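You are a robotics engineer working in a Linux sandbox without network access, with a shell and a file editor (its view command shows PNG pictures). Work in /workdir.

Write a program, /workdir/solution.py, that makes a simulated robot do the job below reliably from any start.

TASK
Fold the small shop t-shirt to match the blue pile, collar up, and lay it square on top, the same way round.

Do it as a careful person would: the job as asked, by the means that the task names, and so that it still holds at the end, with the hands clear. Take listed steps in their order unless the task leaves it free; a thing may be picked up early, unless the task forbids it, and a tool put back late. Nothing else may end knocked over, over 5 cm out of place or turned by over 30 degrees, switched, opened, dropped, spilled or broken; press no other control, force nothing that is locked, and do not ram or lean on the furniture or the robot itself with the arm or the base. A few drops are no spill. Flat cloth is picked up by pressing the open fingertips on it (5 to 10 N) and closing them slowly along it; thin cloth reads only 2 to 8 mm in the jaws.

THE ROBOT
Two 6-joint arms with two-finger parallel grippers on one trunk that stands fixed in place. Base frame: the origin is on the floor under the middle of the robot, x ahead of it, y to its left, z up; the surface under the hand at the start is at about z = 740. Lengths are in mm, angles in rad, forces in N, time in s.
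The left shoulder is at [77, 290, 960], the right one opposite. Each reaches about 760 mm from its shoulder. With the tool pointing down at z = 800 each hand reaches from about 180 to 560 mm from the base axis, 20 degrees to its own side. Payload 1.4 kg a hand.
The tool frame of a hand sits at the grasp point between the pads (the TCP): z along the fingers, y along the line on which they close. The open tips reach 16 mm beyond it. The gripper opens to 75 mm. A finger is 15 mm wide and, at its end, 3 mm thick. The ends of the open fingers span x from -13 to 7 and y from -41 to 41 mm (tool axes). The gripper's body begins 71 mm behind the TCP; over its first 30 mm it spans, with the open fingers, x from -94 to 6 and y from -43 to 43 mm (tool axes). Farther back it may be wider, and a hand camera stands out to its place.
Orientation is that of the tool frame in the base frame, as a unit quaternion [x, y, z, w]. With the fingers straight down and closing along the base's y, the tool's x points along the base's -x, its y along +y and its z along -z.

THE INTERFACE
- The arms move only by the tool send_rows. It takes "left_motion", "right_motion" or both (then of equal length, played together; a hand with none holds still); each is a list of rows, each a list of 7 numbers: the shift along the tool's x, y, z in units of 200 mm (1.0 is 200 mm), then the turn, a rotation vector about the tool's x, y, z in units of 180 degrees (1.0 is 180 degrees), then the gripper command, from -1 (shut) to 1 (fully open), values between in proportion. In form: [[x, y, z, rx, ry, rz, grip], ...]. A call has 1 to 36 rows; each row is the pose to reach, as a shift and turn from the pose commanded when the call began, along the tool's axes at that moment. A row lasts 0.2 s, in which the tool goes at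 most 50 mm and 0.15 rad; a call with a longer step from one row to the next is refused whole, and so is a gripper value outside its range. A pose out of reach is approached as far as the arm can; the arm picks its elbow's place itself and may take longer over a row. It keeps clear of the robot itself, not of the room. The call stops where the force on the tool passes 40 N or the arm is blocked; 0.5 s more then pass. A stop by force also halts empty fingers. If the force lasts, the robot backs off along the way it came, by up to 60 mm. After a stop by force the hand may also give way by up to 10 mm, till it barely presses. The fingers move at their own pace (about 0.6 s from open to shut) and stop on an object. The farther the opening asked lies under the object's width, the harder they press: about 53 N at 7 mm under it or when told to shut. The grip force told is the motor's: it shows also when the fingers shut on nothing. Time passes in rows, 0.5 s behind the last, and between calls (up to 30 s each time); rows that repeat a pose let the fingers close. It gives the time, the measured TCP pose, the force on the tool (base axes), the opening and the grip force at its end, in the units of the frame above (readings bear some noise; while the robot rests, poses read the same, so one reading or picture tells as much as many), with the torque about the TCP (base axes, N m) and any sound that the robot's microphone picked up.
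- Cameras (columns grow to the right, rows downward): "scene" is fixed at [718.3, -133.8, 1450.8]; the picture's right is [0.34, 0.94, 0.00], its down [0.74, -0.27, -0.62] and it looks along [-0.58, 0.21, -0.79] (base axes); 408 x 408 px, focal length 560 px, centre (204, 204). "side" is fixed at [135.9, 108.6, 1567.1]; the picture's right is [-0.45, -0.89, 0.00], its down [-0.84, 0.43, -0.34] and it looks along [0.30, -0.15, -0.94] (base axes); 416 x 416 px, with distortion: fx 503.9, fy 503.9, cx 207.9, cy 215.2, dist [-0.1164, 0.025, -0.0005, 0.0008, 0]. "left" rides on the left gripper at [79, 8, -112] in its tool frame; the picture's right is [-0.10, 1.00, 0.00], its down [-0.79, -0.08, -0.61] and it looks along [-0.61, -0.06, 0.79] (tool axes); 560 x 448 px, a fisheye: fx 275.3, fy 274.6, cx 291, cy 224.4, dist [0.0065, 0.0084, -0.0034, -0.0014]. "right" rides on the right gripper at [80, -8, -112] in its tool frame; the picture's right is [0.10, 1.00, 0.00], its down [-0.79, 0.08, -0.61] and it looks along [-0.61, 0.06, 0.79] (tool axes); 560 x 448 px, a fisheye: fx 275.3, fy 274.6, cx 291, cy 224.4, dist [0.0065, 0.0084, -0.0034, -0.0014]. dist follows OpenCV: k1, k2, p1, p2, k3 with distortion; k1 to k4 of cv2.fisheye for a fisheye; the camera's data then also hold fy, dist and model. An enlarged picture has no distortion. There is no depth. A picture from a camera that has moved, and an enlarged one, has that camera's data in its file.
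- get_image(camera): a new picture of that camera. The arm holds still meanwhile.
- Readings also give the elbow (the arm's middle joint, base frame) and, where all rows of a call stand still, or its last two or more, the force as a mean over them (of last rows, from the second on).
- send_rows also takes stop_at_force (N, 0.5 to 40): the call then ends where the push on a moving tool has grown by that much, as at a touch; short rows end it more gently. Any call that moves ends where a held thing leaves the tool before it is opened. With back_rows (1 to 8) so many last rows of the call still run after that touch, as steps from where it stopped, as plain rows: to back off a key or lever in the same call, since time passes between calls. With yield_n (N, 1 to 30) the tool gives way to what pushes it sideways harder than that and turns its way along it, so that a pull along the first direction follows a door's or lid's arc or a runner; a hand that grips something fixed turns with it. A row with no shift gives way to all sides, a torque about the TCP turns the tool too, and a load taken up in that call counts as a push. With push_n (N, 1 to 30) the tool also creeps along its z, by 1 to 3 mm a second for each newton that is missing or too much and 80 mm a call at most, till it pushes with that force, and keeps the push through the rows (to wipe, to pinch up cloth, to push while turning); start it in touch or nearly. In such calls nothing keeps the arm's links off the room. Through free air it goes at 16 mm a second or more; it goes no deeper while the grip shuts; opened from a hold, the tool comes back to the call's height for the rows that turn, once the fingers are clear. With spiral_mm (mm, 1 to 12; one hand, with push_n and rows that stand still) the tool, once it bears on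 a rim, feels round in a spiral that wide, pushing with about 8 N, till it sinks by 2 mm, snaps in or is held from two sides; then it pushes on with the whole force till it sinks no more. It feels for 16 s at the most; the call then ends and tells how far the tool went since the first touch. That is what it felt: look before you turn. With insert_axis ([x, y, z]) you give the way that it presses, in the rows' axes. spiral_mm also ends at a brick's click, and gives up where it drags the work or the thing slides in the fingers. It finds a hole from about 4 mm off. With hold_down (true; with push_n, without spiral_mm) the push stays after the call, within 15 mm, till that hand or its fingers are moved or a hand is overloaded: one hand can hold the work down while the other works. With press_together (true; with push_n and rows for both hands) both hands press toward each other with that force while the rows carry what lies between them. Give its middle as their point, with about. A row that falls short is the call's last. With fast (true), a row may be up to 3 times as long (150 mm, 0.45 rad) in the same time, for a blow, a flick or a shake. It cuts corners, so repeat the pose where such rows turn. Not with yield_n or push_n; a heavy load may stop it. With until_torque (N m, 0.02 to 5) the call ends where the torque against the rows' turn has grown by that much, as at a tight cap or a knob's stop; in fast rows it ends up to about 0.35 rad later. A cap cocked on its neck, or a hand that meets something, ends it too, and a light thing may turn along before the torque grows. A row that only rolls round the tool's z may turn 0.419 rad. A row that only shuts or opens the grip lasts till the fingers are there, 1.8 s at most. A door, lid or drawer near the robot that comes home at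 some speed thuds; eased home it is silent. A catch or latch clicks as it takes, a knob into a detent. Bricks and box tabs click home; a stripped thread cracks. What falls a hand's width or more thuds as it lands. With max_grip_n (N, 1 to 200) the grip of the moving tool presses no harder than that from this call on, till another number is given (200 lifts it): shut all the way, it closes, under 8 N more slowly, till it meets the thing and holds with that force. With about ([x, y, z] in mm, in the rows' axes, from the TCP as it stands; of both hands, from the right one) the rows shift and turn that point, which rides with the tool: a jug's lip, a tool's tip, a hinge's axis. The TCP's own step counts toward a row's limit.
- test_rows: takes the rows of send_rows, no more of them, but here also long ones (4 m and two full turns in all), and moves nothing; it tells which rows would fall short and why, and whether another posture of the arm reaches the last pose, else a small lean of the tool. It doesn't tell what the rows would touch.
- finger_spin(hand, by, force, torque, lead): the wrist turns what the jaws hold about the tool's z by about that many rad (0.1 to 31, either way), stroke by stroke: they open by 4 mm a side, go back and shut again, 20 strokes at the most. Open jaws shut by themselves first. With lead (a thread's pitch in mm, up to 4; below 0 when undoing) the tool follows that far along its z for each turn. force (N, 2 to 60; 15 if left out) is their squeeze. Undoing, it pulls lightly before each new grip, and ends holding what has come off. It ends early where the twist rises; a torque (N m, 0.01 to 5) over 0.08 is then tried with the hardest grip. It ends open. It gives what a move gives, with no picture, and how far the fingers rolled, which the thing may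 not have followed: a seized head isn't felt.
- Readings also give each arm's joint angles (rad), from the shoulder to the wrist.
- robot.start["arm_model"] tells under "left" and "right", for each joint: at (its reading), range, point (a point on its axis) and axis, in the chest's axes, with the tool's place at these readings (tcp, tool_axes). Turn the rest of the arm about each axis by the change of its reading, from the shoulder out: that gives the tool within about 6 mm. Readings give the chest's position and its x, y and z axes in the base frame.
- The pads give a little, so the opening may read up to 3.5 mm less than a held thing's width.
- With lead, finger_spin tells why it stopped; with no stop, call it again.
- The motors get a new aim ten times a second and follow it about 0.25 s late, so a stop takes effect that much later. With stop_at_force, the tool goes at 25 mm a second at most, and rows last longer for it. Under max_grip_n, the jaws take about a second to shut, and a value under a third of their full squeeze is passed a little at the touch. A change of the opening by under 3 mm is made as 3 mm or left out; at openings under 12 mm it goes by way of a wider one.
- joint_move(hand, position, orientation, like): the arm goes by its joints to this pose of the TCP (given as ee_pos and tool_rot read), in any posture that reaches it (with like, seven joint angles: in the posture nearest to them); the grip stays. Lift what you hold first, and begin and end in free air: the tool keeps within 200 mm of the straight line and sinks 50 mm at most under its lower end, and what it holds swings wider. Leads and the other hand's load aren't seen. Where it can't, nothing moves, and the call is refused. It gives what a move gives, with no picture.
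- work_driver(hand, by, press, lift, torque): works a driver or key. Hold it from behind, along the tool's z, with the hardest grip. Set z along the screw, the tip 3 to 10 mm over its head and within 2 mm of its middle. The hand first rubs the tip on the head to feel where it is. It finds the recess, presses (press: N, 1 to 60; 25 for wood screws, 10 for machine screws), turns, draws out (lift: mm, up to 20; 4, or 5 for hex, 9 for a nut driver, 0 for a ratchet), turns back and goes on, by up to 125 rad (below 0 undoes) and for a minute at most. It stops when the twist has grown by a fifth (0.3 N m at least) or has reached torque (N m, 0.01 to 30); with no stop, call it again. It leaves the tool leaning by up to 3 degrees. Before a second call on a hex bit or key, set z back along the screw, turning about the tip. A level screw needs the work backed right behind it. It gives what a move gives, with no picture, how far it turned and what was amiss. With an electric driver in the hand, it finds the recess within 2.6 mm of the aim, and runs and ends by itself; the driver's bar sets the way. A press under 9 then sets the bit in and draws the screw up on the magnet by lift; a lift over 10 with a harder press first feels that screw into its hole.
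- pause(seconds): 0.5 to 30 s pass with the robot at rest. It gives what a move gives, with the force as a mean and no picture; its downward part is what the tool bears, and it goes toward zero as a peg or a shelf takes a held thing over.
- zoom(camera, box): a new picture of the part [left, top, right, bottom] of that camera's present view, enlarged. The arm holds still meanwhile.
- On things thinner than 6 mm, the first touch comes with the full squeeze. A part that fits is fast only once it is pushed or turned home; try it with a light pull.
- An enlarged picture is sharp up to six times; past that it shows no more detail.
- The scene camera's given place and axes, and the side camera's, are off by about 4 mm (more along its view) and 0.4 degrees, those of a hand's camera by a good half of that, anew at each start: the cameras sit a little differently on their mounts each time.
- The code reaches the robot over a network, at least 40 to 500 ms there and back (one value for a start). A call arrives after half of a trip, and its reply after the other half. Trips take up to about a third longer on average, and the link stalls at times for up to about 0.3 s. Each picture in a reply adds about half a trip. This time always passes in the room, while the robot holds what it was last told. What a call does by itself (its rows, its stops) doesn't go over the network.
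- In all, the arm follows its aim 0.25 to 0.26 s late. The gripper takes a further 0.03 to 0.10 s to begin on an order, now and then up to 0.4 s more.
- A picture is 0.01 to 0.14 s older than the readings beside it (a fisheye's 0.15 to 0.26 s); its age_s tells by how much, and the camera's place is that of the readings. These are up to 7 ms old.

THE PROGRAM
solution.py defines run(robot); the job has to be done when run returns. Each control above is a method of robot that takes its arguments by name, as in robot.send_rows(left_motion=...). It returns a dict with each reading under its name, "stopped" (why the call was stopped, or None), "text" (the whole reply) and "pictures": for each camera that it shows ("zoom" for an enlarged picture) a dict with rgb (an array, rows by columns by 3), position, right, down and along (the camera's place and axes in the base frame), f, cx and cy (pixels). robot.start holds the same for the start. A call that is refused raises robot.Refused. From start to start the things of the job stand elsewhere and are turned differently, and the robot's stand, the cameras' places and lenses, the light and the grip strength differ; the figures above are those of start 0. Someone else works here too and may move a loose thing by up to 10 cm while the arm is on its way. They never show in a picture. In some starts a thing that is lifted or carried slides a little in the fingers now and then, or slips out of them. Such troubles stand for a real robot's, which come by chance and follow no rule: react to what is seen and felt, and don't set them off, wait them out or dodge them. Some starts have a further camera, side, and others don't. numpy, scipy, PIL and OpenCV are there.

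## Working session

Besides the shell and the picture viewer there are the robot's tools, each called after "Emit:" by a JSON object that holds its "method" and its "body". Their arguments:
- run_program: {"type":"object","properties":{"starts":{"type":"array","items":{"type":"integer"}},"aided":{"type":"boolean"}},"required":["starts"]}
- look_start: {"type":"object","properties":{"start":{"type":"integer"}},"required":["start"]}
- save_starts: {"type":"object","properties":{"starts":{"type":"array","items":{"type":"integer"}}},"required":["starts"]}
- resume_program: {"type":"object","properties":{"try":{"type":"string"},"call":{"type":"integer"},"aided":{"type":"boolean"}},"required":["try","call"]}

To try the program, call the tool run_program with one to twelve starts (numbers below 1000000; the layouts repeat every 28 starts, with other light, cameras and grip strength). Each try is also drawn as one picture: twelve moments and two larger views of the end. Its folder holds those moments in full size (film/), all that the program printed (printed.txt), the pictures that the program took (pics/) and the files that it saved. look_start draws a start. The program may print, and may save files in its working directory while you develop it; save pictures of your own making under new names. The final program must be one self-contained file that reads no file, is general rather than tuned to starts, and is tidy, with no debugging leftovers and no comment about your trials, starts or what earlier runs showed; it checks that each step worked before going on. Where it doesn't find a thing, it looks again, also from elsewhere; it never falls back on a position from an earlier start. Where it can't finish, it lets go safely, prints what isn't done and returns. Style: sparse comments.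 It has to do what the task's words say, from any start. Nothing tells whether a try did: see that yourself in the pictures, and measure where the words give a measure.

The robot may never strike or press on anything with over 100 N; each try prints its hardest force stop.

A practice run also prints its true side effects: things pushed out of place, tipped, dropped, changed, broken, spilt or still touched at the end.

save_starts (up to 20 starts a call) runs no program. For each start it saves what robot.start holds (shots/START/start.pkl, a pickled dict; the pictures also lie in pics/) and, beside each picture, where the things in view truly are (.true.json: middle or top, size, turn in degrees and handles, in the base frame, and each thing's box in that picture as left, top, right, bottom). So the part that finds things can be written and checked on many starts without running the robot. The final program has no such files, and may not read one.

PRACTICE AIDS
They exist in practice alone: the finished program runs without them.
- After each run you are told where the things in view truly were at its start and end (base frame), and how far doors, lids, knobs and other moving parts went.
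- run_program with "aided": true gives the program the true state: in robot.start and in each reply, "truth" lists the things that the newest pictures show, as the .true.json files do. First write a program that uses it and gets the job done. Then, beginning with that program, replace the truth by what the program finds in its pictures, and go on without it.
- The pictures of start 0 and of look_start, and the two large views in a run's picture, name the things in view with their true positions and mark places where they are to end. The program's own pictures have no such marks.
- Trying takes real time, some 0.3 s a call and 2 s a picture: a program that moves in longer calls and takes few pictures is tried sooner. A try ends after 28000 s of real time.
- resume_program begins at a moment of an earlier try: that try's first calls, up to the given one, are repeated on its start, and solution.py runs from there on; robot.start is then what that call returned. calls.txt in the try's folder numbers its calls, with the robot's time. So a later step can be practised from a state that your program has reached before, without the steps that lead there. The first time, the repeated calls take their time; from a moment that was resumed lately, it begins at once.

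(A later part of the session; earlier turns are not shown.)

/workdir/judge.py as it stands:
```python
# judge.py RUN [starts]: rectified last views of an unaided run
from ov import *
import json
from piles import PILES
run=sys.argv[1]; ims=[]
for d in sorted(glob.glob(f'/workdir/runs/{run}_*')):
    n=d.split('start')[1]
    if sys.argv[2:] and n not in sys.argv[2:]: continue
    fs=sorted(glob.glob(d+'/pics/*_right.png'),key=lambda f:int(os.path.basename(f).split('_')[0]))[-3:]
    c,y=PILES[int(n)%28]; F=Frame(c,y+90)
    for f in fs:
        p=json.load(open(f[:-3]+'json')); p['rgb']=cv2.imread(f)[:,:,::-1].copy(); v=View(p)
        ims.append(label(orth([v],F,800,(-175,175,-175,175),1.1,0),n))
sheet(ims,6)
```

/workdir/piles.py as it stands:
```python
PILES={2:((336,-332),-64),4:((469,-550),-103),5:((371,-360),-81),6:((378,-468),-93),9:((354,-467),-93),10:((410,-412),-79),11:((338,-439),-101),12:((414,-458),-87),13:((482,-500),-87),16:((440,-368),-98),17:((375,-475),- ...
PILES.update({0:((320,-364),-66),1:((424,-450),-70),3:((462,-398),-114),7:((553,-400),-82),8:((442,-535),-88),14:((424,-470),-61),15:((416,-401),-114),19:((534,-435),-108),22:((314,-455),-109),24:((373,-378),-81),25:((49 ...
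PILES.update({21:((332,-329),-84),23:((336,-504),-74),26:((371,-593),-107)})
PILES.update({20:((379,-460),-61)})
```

Emit:
{"method": "run_program", "body": {"starts": [761,762,764,765,766,768,769,771,772,773,775,782]}}

```text
start 761: the program ran to its end; ended at 599 s after 331 calls; force stops 0; side effects: none; picture: runs/088_start761/film.png
truly, at the start (base frame, mm): small shop t-shirt middle [461.0, 80.0, 742.0], its own corners (two of the hem, then the upper outer ends) [[216.0, -122.0, 742.0], [188.0, 241.0, 743.0], [566.0, 363.0, 743.0], [609.0, -184.0, 743.0]], the middle of its top edge [684.0, 98.0, 742.0], 100% lying open; folded blue t-shirt middle [371.0, -360.0, 771.0], turned -81.0 degrees; folded blue t-shirt middle [382.0, -348.0, 750.0], turned -84.0 degrees
truly, at the end (base frame, mm): small shop t-shirt middle [367.0, -356.0, 792.0], its own corners (two of the hem, then the upper outer ends) [[478.0, -262.0, 795.0], [449.0, -372.0, 783.0], [407.0, -401.0, 798.0], [389.0, -366.0, 795.0]], the middle of its top edge [474.0, -334.0, 785.0], 29% lying open; folded blue t-shirt middle [371.0, -360.0, 771.0], turned -81.0 degrees; folded blue t-shirt middle [382.0, -348.0, 750.0], turned -84.0 degrees
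The shirt lies folded on the pile.

start 762: the program ran to its end; ended at 452 s after 308 calls; force stops 0; side effects: none; picture: runs/088_start762/film.png
truly, at the start (base frame, mm): small shop t-shirt middle [479.0, -37.0, 742.0], its own corners (two of the hem, then the upper outer ends) [[249.0, -255.0, 742.0], [195.0, 106.0, 743.0], [564.0, 253.0, 743.0], [645.0, -290.0, 743.0]], the middle of its top edge [700.0, -4.0, 742.0], 100% lying open; folded blue t-shirt middle [378.0, -466.0, 771.0], turned -93.0 degrees; folded blue t-shirt middle [387.0, -465.0, 750.0], turned -96.0 degrees
truly, at the end (base frame, mm): small shop t-shirt middle [375.0, -463.0, 793.0], its own corners (two of the hem, then the upper outer ends) [[489.0, -436.0, 795.0], [472.0, -492.0, 785.0], [388.0, -530.0, 791.0], [369.0, -485.0, 795.0]], the middle of its top edge [486.0, -467.0, 791.0], 26% lying open; folded blue t-shirt middle [378.0, -466.0, 771.0], turned -93.0 degrees; folded blue t-shirt middle [387.0, -465.0, 750.0], turned -96.0 degrees; red pack middle [463.0, 720.0, 751.0], turned 0.0 degrees; laptop charger middle [348.0, 815.0, 753.0], turned -90.0 degrees; blue mouse middle [433.0, 815.0, 754.0], turned -90.0 degrees
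The shirt lies folded on the pile.

start 764: the program ran to its end; ended at 518 s after 310 calls; force stops 0; side effects: none; picture: runs/088_start764/film.png
truly, at the start (base frame, mm): small shop t-shirt middle [479.0, -76.0, 742.0], its own corners (two of the hem, then the upper outer ends) [[306.0, -341.0, 742.0], [171.0, -3.0, 743.0], [495.0, 226.0, 743.0], [699.0, -283.0, 743.0]], the middle of its top edge [687.0, 8.0, 742.0], 100% lying open
truly, at the end (base frame, mm): small shop t-shirt middle [438.0, -526.0, 794.0], its own corners (two of the hem, then the upper outer ends) [[537.0, -497.0, 790.0], [542.0, -530.0, 789.0], [482.0, -582.0, 801.0], [444.0, -469.0, 797.0]], the middle of its top edge [549.0, -531.0, 789.0], 26% lying open; folded blue t-shirt middle [442.0, -534.0, 771.0], turned -88.0 degrees; folded blue t-shirt middle [451.0, -528.0, 750.0], turned -90.0 degrees; red pack middle [413.0, 720.0, 751.0], turned 0.0 degrees; laptop charger middle [298.0, 815.0, 753.0], turned -90.0 degrees; blue mouse middle [383.0, 815.0, 754.0], turned -90.0 degrees
The shirt lies folded on the pile.

start 765: the program ran to its end; ended at 574 s after 311 calls; force stops 0; side effects: none; picture: runs/088_start765/film.png
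truly, at the start (base frame, mm): small shop t-shirt middle [461.0, 68.0, 742.0], its own corners (two of the hem, then the upper outer ends) [[187.0, -91.0, 742.0], [218.0, 272.0, 743.0], [611.0, 331.0, 743.0], [564.0, -216.0, 743.0]], the middle of its top edge [684.0, 49.0, 742.0], 100% lying open; folded blue t-shirt middle [354.0, -467.0, 771.0], turned -93.0 degrees; folded blue t-shirt middle [363.0, -467.0, 750.0], turned -95.0 degrees
truly, at the end (base frame, mm): small shop t-shirt middle [360.0, -466.0, 793.0], its own corners (two of the hem, then the upper outer ends) [[463.0, -450.0, 793.0], [443.0, -505.0, 783.0], [394.0, -438.0, 790.0], [366.0, -499.0, 792.0]], the middle of its top edge [463.0, -470.0, 783.0], 27% lying open; folded blue t-shirt middle [354.0, -467.0, 771.0], turned -93.0 degrees; folded blue t-shirt middle [363.0, -467.0, 750.0], turned -95.0 degrees; red pack middle [413.0, 820.0, 751.0], turned 0.0 degrees
The shirt lies folded on the pile.

start 766: the program ran to its end; ended at 587 s after 324 calls; force stops 0; side effects: none; picture: runs/088_start766/film.png
truly, at the start (base frame, mm): small shop t-shirt middle [530.0, 65.0, 742.0], its own corners (two of the hem, then the upper outer ends) [[292.0, -145.0, 742.0], [252.0, 218.0, 743.0], [626.0, 352.0, 743.0], [686.0, -194.0, 743.0]], the middle of its top edge [753.0, 90.0, 742.0], 100% lying open; folded blue t-shirt middle [410.0, -412.0, 771.0], turned -79.0 degrees; folded blue t-shirt middle [421.0, -400.0, 750.0], turned -81.0 degrees
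truly, at the end (base frame, mm): small shop t-shirt middle [405.0, -416.0, 793.0], its own corners (two of the hem, then the upper outer ends) [[495.0, -361.0, 794.0], [484.0, -443.0, 784.0], [436.0, -498.0, 792.0], [416.0, -329.0, 790.0]], the middle of its top edge [518.0, -405.0, 784.0], 28% lying open; folded blue t-shirt middle [410.0, -412.0, 771.0], turned -79.0 degrees; folded blue t-shirt middle [421.0, -400.0, 750.0], turned -81.0 degrees
The shirt lies folded on the pile.

start 768: the program ran to its end; ended at 574 s after 320 calls; force stops 0; side effects: none; picture: runs/088_start768/film.png
truly, at the start (base frame, mm): small shop t-shirt middle [506.0, 65.0, 742.0], its own corners (two of the hem, then the upper outer ends) [[248.0, -120.0, 742.0], [245.0, 245.0, 743.0], [631.0, 341.0, 743.0], [635.0, -208.0, 743.0]], the middle of its top edge [730.0, 67.0, 742.0], 100% lying open; folded blue t-shirt middle [414.0, -452.0, 771.0], turned -88.0 degrees; folded blue t-shirt middle [422.0, -447.0, 750.0], turned -91.0 degrees
truly, at the end (base frame, mm): small shop t-shirt middle [415.0, -471.0, 793.0], its own corners (two of the hem, then the upper outer ends) [[537.0, -437.0, 789.0], [512.0, -510.0, 783.0], [454.0, -483.0, 793.0], [412.0, -419.0, 790.0]], the middle of its top edge [526.0, -473.0, 786.0], 27% lying open; folded blue t-shirt middle [413.0, -455.0, 771.0], turned -88.0 degrees; folded blue t-shirt middle [422.0, -447.0, 750.0], turned -91.0 degrees
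The shirt lies folded on the pile.

start 769: the program ran to its end; ended at 446 s after 310 calls; force stops 0; side effects: none; picture: runs/088_start769/film.png
truly, at the start (base frame, mm): small shop t-shirt middle [500.0, -27.0, 742.0], its own corners (two of the hem, then the upper outer ends) [[272.0, -248.0, 742.0], [215.0, 112.0, 743.0], [582.0, 265.0, 743.0], [669.0, -278.0, 743.0]], the middle of its top edge [721.0, 9.0, 742.0], 100% lying open; folded blue t-shirt middle [482.0, -499.0, 771.0], turned -88.0 degrees; folded blue t-shirt middle [491.0, -493.0, 750.0], turned -90.0 degrees
truly, at the end (base frame, mm): small shop t-shirt middle [470.0, -487.0, 794.0], its own corners (two of the hem, then the upper outer ends) [[589.0, -444.0, 795.0], [574.0, -528.0, 785.0], [515.0, -473.0, 786.0], [488.0, -426.0, 790.0]], the middle of its top edge [579.0, -478.0, 793.0], 28% lying open; folded blue t-shirt middle [482.0, -499.0, 771.0], turned -88.0 degrees; folded blue t-shirt middle [491.0, -493.0, 750.0], turned -90.0 degrees; red pack middle [463.0, 770.0, 751.0], turned 0.0 degrees
The shirt lies folded on the pile.

start 771: the program ran to its end; ended at 595 s after 348 calls; force stops 0; side effects: none; picture: runs/088_start771/film.png
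truly, at the start (base frame, mm): small shop t-shirt middle [480.0, 123.0, 742.0], its own corners (two of the hem, then the upper outer ends) [[205.0, -36.0, 742.0], [237.0, 328.0, 743.0], [630.0, 386.0, 743.0], [583.0, -161.0, 743.0]], the middle of its top edge [703.0, 104.0, 742.0], 100% lying open; folded blue t-shirt middle [416.0, -400.0, 771.0], turned -114.0 degrees; folded blue t-shirt middle [426.0, -396.0, 750.0], turned -116.0 degrees
truly, at the end (base frame, mm): small shop t-shirt middle [418.0, -402.0, 792.0], its own corners (two of the hem, then the upper outer ends) [[513.0, -420.0, 790.0], [491.0, -480.0, 792.0], [439.0, -472.0, 790.0], [423.0, -461.0, 802.0]], the middle of its top edge [525.0, -445.0, 784.0], 28% lying open; folded blue t-shirt middle [416.0, -400.0, 771.0], turned -114.0 degrees; folded blue t-shirt middle [426.0, -396.0, 750.0], turned -116.0 degrees
The shirt lies folded on the pile.

start 772: the program ran to its end; ended at 567 s after 325 calls; force stops 0; side effects: none; picture: runs/088_start772/film.png
truly, at the start (base frame, mm): small shop t-shirt middle [537.0, 105.0, 742.0], its own corners (two of the hem, then the upper outer ends) [[312.0, -119.0, 742.0], [250.0, 241.0, 743.0], [616.0, 397.0, 743.0], [708.0, -144.0, 743.0]], the middle of its top edge [758.0, 143.0, 742.0], 100% lying open; folded blue t-shirt middle [440.0, -367.0, 771.0], turned -98.0 degrees; folded blue t-shirt middle [449.0, -371.0, 750.0], turned -101.0 degrees
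truly, at the end (base frame, mm): small shop t-shirt middle [439.0, -354.0, 793.0], its own corners (two of the hem, then the upper outer ends) [[550.0, -340.0, 797.0], [532.0, -427.0, 783.0], [449.0, -344.0, 787.0], [469.0, -376.0, 800.0]], the middle of its top edge [550.0, -365.0, 790.0], 28% lying open; folded blue t-shirt middle [440.0, -367.0, 771.0], turned -98.0 degrees; folded blue t-shirt middle [449.0, -371.0, 750.0], turned -101.0 degrees
The shirt lies folded on the pile.

start 773: the program ran to its end; ended at 499 s after 334 calls; force stops 0; side effects: none; picture: runs/088_start773/film.png
truly, at the start (base frame, mm): small shop t-shirt middle [487.0, 41.0, 742.0], its own corners (two of the hem, then the upper outer ends) [[226.0, -140.0, 742.0], [229.0, 225.0, 743.0], [616.0, 315.0, 743.0], [612.0, -234.0, 743.0]], the middle of its top edge [711.0, 39.0, 742.0], 100% lying open; folded blue t-shirt middle [374.0, -472.0, 771.0], turned -79.0 degrees; folded blue t-shirt middle [385.0, -459.0, 750.0], turned -81.0 degrees
truly, at the end (base frame, mm): small shop t-shirt middle [377.0, -486.0, 793.0], its own corners (two of the hem, then the upper outer ends) [[484.0, -424.0, 791.0], [483.0, -505.0, 791.0], [438.0, -498.0, 794.0], [373.0, -503.0, 786.0]], the middle of its top edge [489.0, -459.0, 788.0], 27% lying open; folded blue t-shirt middle [374.0, -472.0, 771.0], turned -79.0 degrees; folded blue t-shirt middle [385.0, -459.0, 750.0], turned -81.0 degrees; red pack middle [463.0, 770.0, 751.0], turned 0.0 degrees
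The shirt lies folded on the pile.

start 775: the program ran to its end; ended at 495 s after 344 calls; force stops 0; side effects: none; picture: runs/088_start775/film.png
truly, at the start (base frame, mm): small shop t-shirt middle [547.0, 82.0, 742.0], its own corners (two of the hem, then the upper outer ends) [[301.0, -119.0, 742.0], [275.0, 245.0, 743.0], [653.0, 365.0, 743.0], [694.0, -183.0, 743.0]], the middle of its top edge [770.0, 98.0, 742.0], 100% lying open
truly, at the end (base frame, mm): small shop t-shirt middle [533.0, -427.0, 793.0], its own corners (two of the hem, then the upper outer ends) [[656.0, -426.0, 791.0], [597.0, -498.0, 783.0], [553.0, -474.0, 792.0], [547.0, -410.0, 786.0]], the middle of its top edge [639.0, -462.0, 790.0], 28% lying open; folded blue t-shirt middle [534.0, -435.0, 771.0], turned -108.0 degrees; folded blue t-shirt middle [544.0, -434.0, 750.0], turned -110.0 degrees
The shirt lies folded on the pile.

start 782: the program ran to its end; ended at 494 s after 303 calls; force stops 0; side effects: none; picture: runs/088_start782/film.png
truly, at the start (base frame, mm): small shop t-shirt middle [492.0, -45.0, 742.0], its own corners (two of the hem, then the upper outer ends) [[275.0, -277.0, 742.0], [200.0, 80.0, 743.0], [559.0, 250.0, 743.0], [673.0, -288.0, 743.0]], the middle of its top edge [711.0, 1.0, 742.0], 100% lying open; folded blue t-shirt middle [371.0, -593.0, 771.0], turned -107.0 degrees; folded blue t-shirt middle [381.0, -593.0, 750.0], turned -109.0 degrees
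truly, at the end (base frame, mm): small shop t-shirt middle [372.0, -602.0, 792.0], its own corners (two of the hem, then the upper outer ends) [[503.0, -598.0, 789.0], [460.0, -670.0, 792.0], [412.0, -594.0, 786.0], [388.0, -622.0, 798.0]], the middle of its top edge [483.0, -626.0, 792.0], 28% lying open; folded blue t-shirt middle [371.0, -593.0, 771.0], turned -107.0 degrees; folded blue t-shirt middle [381.0, -593.0, 750.0], turned -109.0 degrees; red pack middle [413.0, 720.0, 751.0], turned 0.0 degrees; laptop charger middle [298.0, 815.0, 753.0], turned -90.0 degrees; blue mouse middle [383.0, 815.0, 754.0], turned -90.0 degrees
The shirt lies folded on the pile.
```

```bash
cd /workdir && python3 judge.py 088; cmp solution.py final_088.py && echo same; python3 - <<'EOF'
import numpy as np
D={761:((367,-356),(474,-334),(371,-360),-81,[(407,-401),(389,-366)],[(478,-262),(449,-372)]),
762:((375,-463),(486,-467),(378,-466),-93,[(388,-530),(369,-485)],[(489,-436),(472,-492)]),
764:((438,-526),(549,-531),(442,-534),-88,[(482,-582),(444,-469)],[(537,-497),(542,-530)]),
765:((360,-466),(463,-470),(354,-467),-93,[(394,-438),(366,-499)],[(463,-450),(443,-505)]),
766:((405,-416),(518,-405),(410,-412),-79,[(436,-498),(416,-329)],[(495,-361),(484,-443)]),
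768:((415,-471),(526,-473),(413,-455),-88,[(454,-483),(412,-419)],[(537,-437),(512,-510)]),
769:((470,-487),(579,-478),(482,-499),-88,[(515,-473),(488,-426)],[(589,-444),(574,-528)]),
771:((418,-402),(525,-445),(416,-400),-114,[(439,-472),(423,-461)],[(513,-420),(491,-480)]),
772:((439,-354),(550,-365),(440,-367),-98,[(449,-344),(469,-376)],[(550,-340),(532,-427)]),
773:((377,-486),(489,-459),(374,-472),-79,[(438,-498),(373,-503)],[(484,-424),(483,-505)]),
775:((533,-427),(639,-462),(534,-435),-108,[(553,-474),(547,-410)],[(656,-426),(597,-498)]),
782:((372,-602),(483,-626),(371,-593),-107,[(412,-594),(388,-622)],[(503,-598),(460,-670)])}
for k,(m,n,p,y,sl,hem) in D.items():
    a=np.radians(y+90); R=np.array([[np.cos(a),-np.sin(a)],[np.sin(a),np.cos(a)]]); L=lambda q:((np.array(q)-p)@R).round()
    print(k,'mid',L(m),round(np.linalg.norm(np.array(m)-p)),'neck',L(n),'sleeves',L(sl).ravel(),'hem',L(hem).ravel())
EOF
for d in runs/088_*; do echo $(basename $d) joint_moves=$(grep -c joint_move $d/calls.txt); done | tr '\n' ' '
```

```text
same
761 mid [-3.  5.] 6 neck [106.  10.] sleeves [ 29. -46.  17.  -9.] hem [121.  80.  75. -24.]
762 mid [-3.  3.] 4 neck [108.   5.] sleeves [ 13. -63.  -8. -19.] hem [109.  36.  95. -21.]
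764 mid [-4.  8.] 9 neck [107.  -1.] sleeves [ 38. -49.   4.  65.] hem [ 96.  34. 100.   1.]
765 mid [6. 1.] 6 neck [109.   3.] sleeves [ 38.  31.  14. -31.] hem [108.  23.  91. -33.]
766 mid [-6. -3.] 6 neck [107. -14.] sleeves [  9. -89.  22.  80.] hem [ 93.  34.  67. -45.]
768 mid [  1. -16.] 16 neck [112. -22.] sleeves [ 40. -29.   0.  36.] hem [125.  14.  97. -58.]
769 mid [-12.  12.] 17 neck [98. 18.] sleeves [34. 25.  9. 73.] hem [109.  51.  91. -32.]
771 mid [ 3. -1.] 3 neck [118.   3.] sleeves [ 50. -56.  31. -53.] hem [ 97.  21. 101. -43.]
772 mid [-3. 13.] 13 neck [109.  17.] sleeves [ 6. 24. 30. -5.] hem [105.  42.  99. -47.]
773 mid [  0. -14.] 14 neck [115.  -9.] sleeves [ 58. -38.  -7. -30.] hem [117.  26. 101. -53.]
775 mid [-3.  7.] 8 neck [108.   7.] sleeves [ 30. -31.   5.  28.] hem [113.  46.  79. -40.]
782 mid [ 4. -8.] 9 neck [117.   1.] sleeves [ 40.  11.  25. -23.] hem [128.  34. 108. -48.]
088_start761 joint_moves=2 088_start762 joint_moves=0 088_start764 joint_moves=0 088_start765 joint_moves=0 088_start766 joint_moves=0 088_start768 joint_moves=0 088_start769 joint_moves=0 088_start771 joint_moves=0 088_start772 joint_moves=0 088_start773 joint_moves=0 088_start775 joint_moves=0 088_start782 joint_moves=0 
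```

View /workdir/v/t.png

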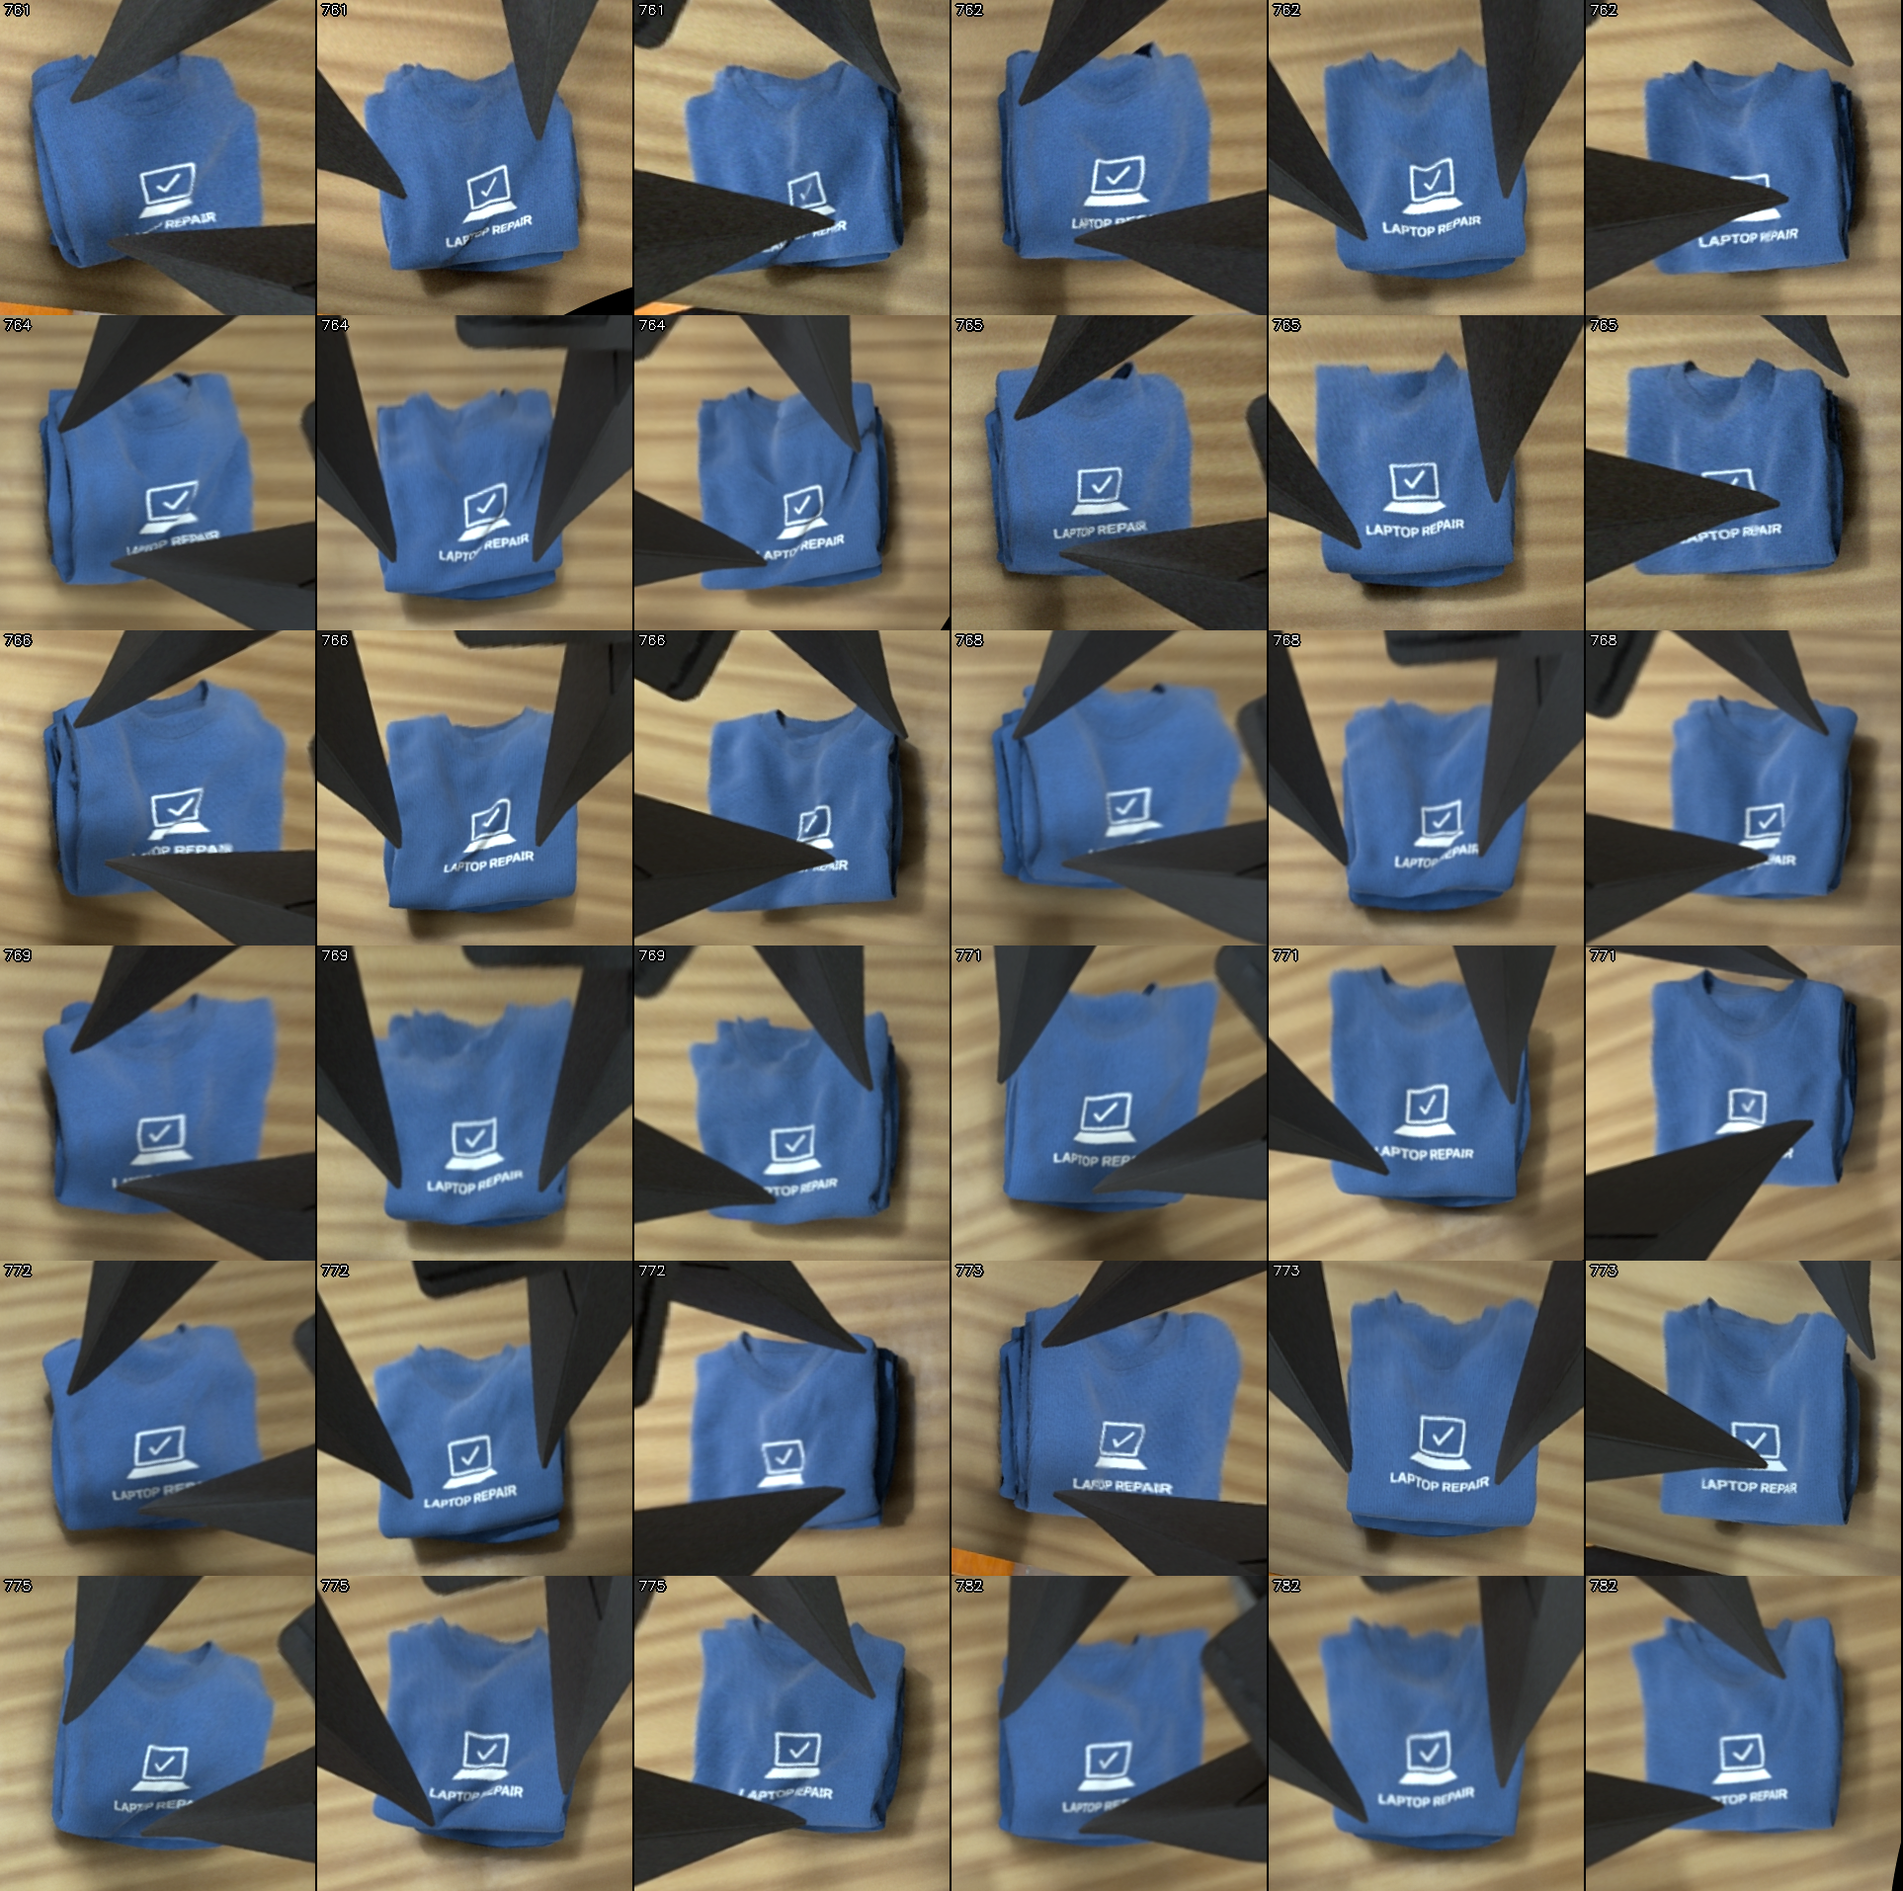

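```bash
cd /workdir && grep -n -B14 -A8 joint_move runs/088_start761/calls.txt | cut -c1-120 | head -40; cat runs/088_start761/printed.txt; ls runs/088_start761/pics/*.png | xargs -n1 basename | sort -n | tr '\n' ' '; grep -nE "^\s*#|  # " solution.py; grep -nE "open\(|pickle|truth|print\(" solution.py
```

```text
148-148 276.6 s send_rows
149-149 277.9 s send_rows
150-150 279.2 s send_rows
151-151 280.5 s send_rows
152-152 281.8 s send_rows
153-153 283.1 s send_rows
154-154 284.4 s send_rows
155-155 286.1 s send_rows
156-156 287.8 s send_rows
157-157 289.5 s send_rows
158-158 291.2 s send_rows
159-159 292.7 s send_rows
160-160 294.6 s send_rows
161-161 296.9 s send_rows
162:162 298.2 s joint_move
163:163 299.4 s joint_move
164-164 304.8 s send_rows
165-165 305.1 s get_image
166-166 305.7 s get_image
167-167 306.3 s get_image
168-168 306.9 s get_image
169-169 314.2 s send_rows
170-170 315.3 s send_rows
171-171 316.7 s send_rows
The shirt lies folded on the pile.
000_left.png 000_right.png 000_scene.png 000_side.png 001_left.png 002_right.png 004_left.png 005_right.png 008_left.png 009_right.png 012_left.png 013_right.png 015_left.png 016_right.png 017_scene.png 018_side.png 022_right.png 036_left.png 037_right.png 038_scene.png 039_side.png 043_right.png 061_left.png 062_right.png 063_scene.png 064_side.png 068_left.png 081_left.png 082_right.png 083_scene.png 084_side.png 088_left.png 105_left.png 106_right.png 107_scene.png 108_side.png 127_left.png 128_right.png 130_scene.png 131_side.png 133_left.png 134_right.png 145_left.png 146_right.png 147_scene.png 148_side.png 150_left.png 151_right.png 152_scene.png 153_side.png 163_right.png 166_right.png 168_right.png 170_left.png 171_right.png 172_scene.png 173_side.png 194_left.png 195_right.png 196_scene.png 197_side.png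 216_left.png 217_right.png 218_scene.png 219_side.png 236_left.png 237_right.png 238_scene.png 239_side.png 254_left.png 255_right.png 256_scene.png 257_side.png 259_right.png 261_right.png 263_right.png 267_right.png 268_left.png 269_scene.png 270_side.png 283_left.png 284_scene.png 285_side.png 366_right.png 368_right.png 370_right.png 19:EMPTY = 0.4  # shut fingers that read less hold nothing
101:    # joint offsets, tool mount, sag of the pitch joints, base mount
601:            if "left the tool" not in str(stop):  # cloth that is still being gathered can read as lost
643:# Half the shirt's outline with the hem's corner folded in, and with the whole side folded in.
649:# In the shirt's frame: where it is pinched, and where that spot is laid.
653:# The shoulders' taut arc over the fold; the hands draw together so that the hanging sleeves come down inside.
657:# The point of the folded shirt that trails right behind the grip in towing, and where on the pile its middle is aimed.
660:# Towing: the way still to go, the fingertips' height and their lean.
832:        clearance = np.clip((arm.distance(b) - 665) / 2, 0, 30)  # far out, the hand's body comes near the table
896:            F = Frame(F(0, -8), F.angle)  # towing will shift the top layer the other way
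962:            cramped = max(312 - start(u, -115)[0], 0)  # the hand's camera comes near the trunk
386:def by_print(frame, mark):
735:            frame = by_print(frame, mark)
939:        self.pile = edges.fit(rectangle, by_print(frame, mark), 30, FOLDED, (3, 3))[0]
1133:            print(f"Not done: could not {name}: {reason}.")
1137:    print("The shirt lies folded on the pile.")
```

View /workdir/runs/088_start761/film.png

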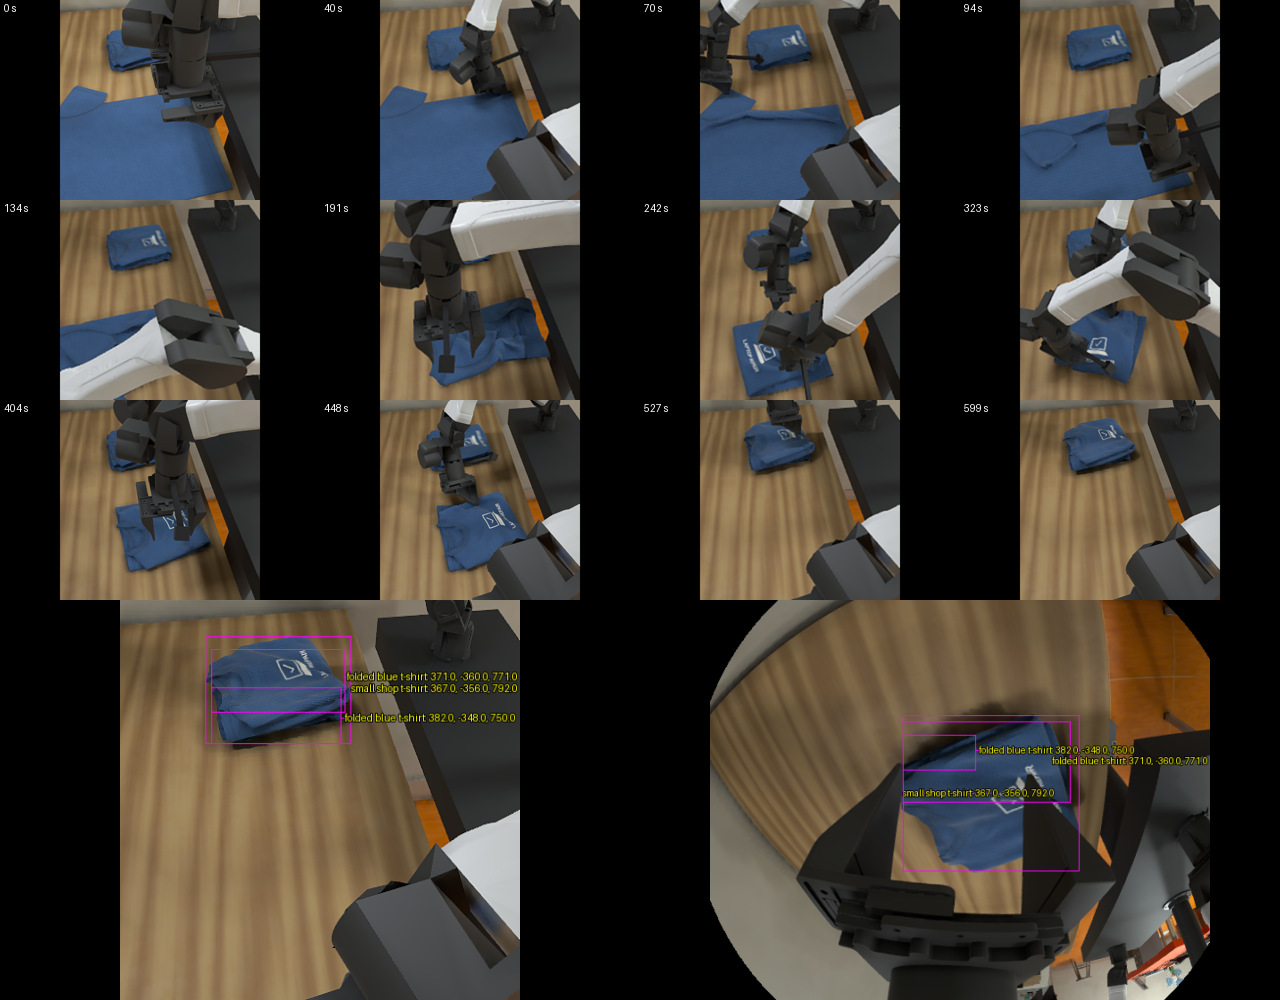

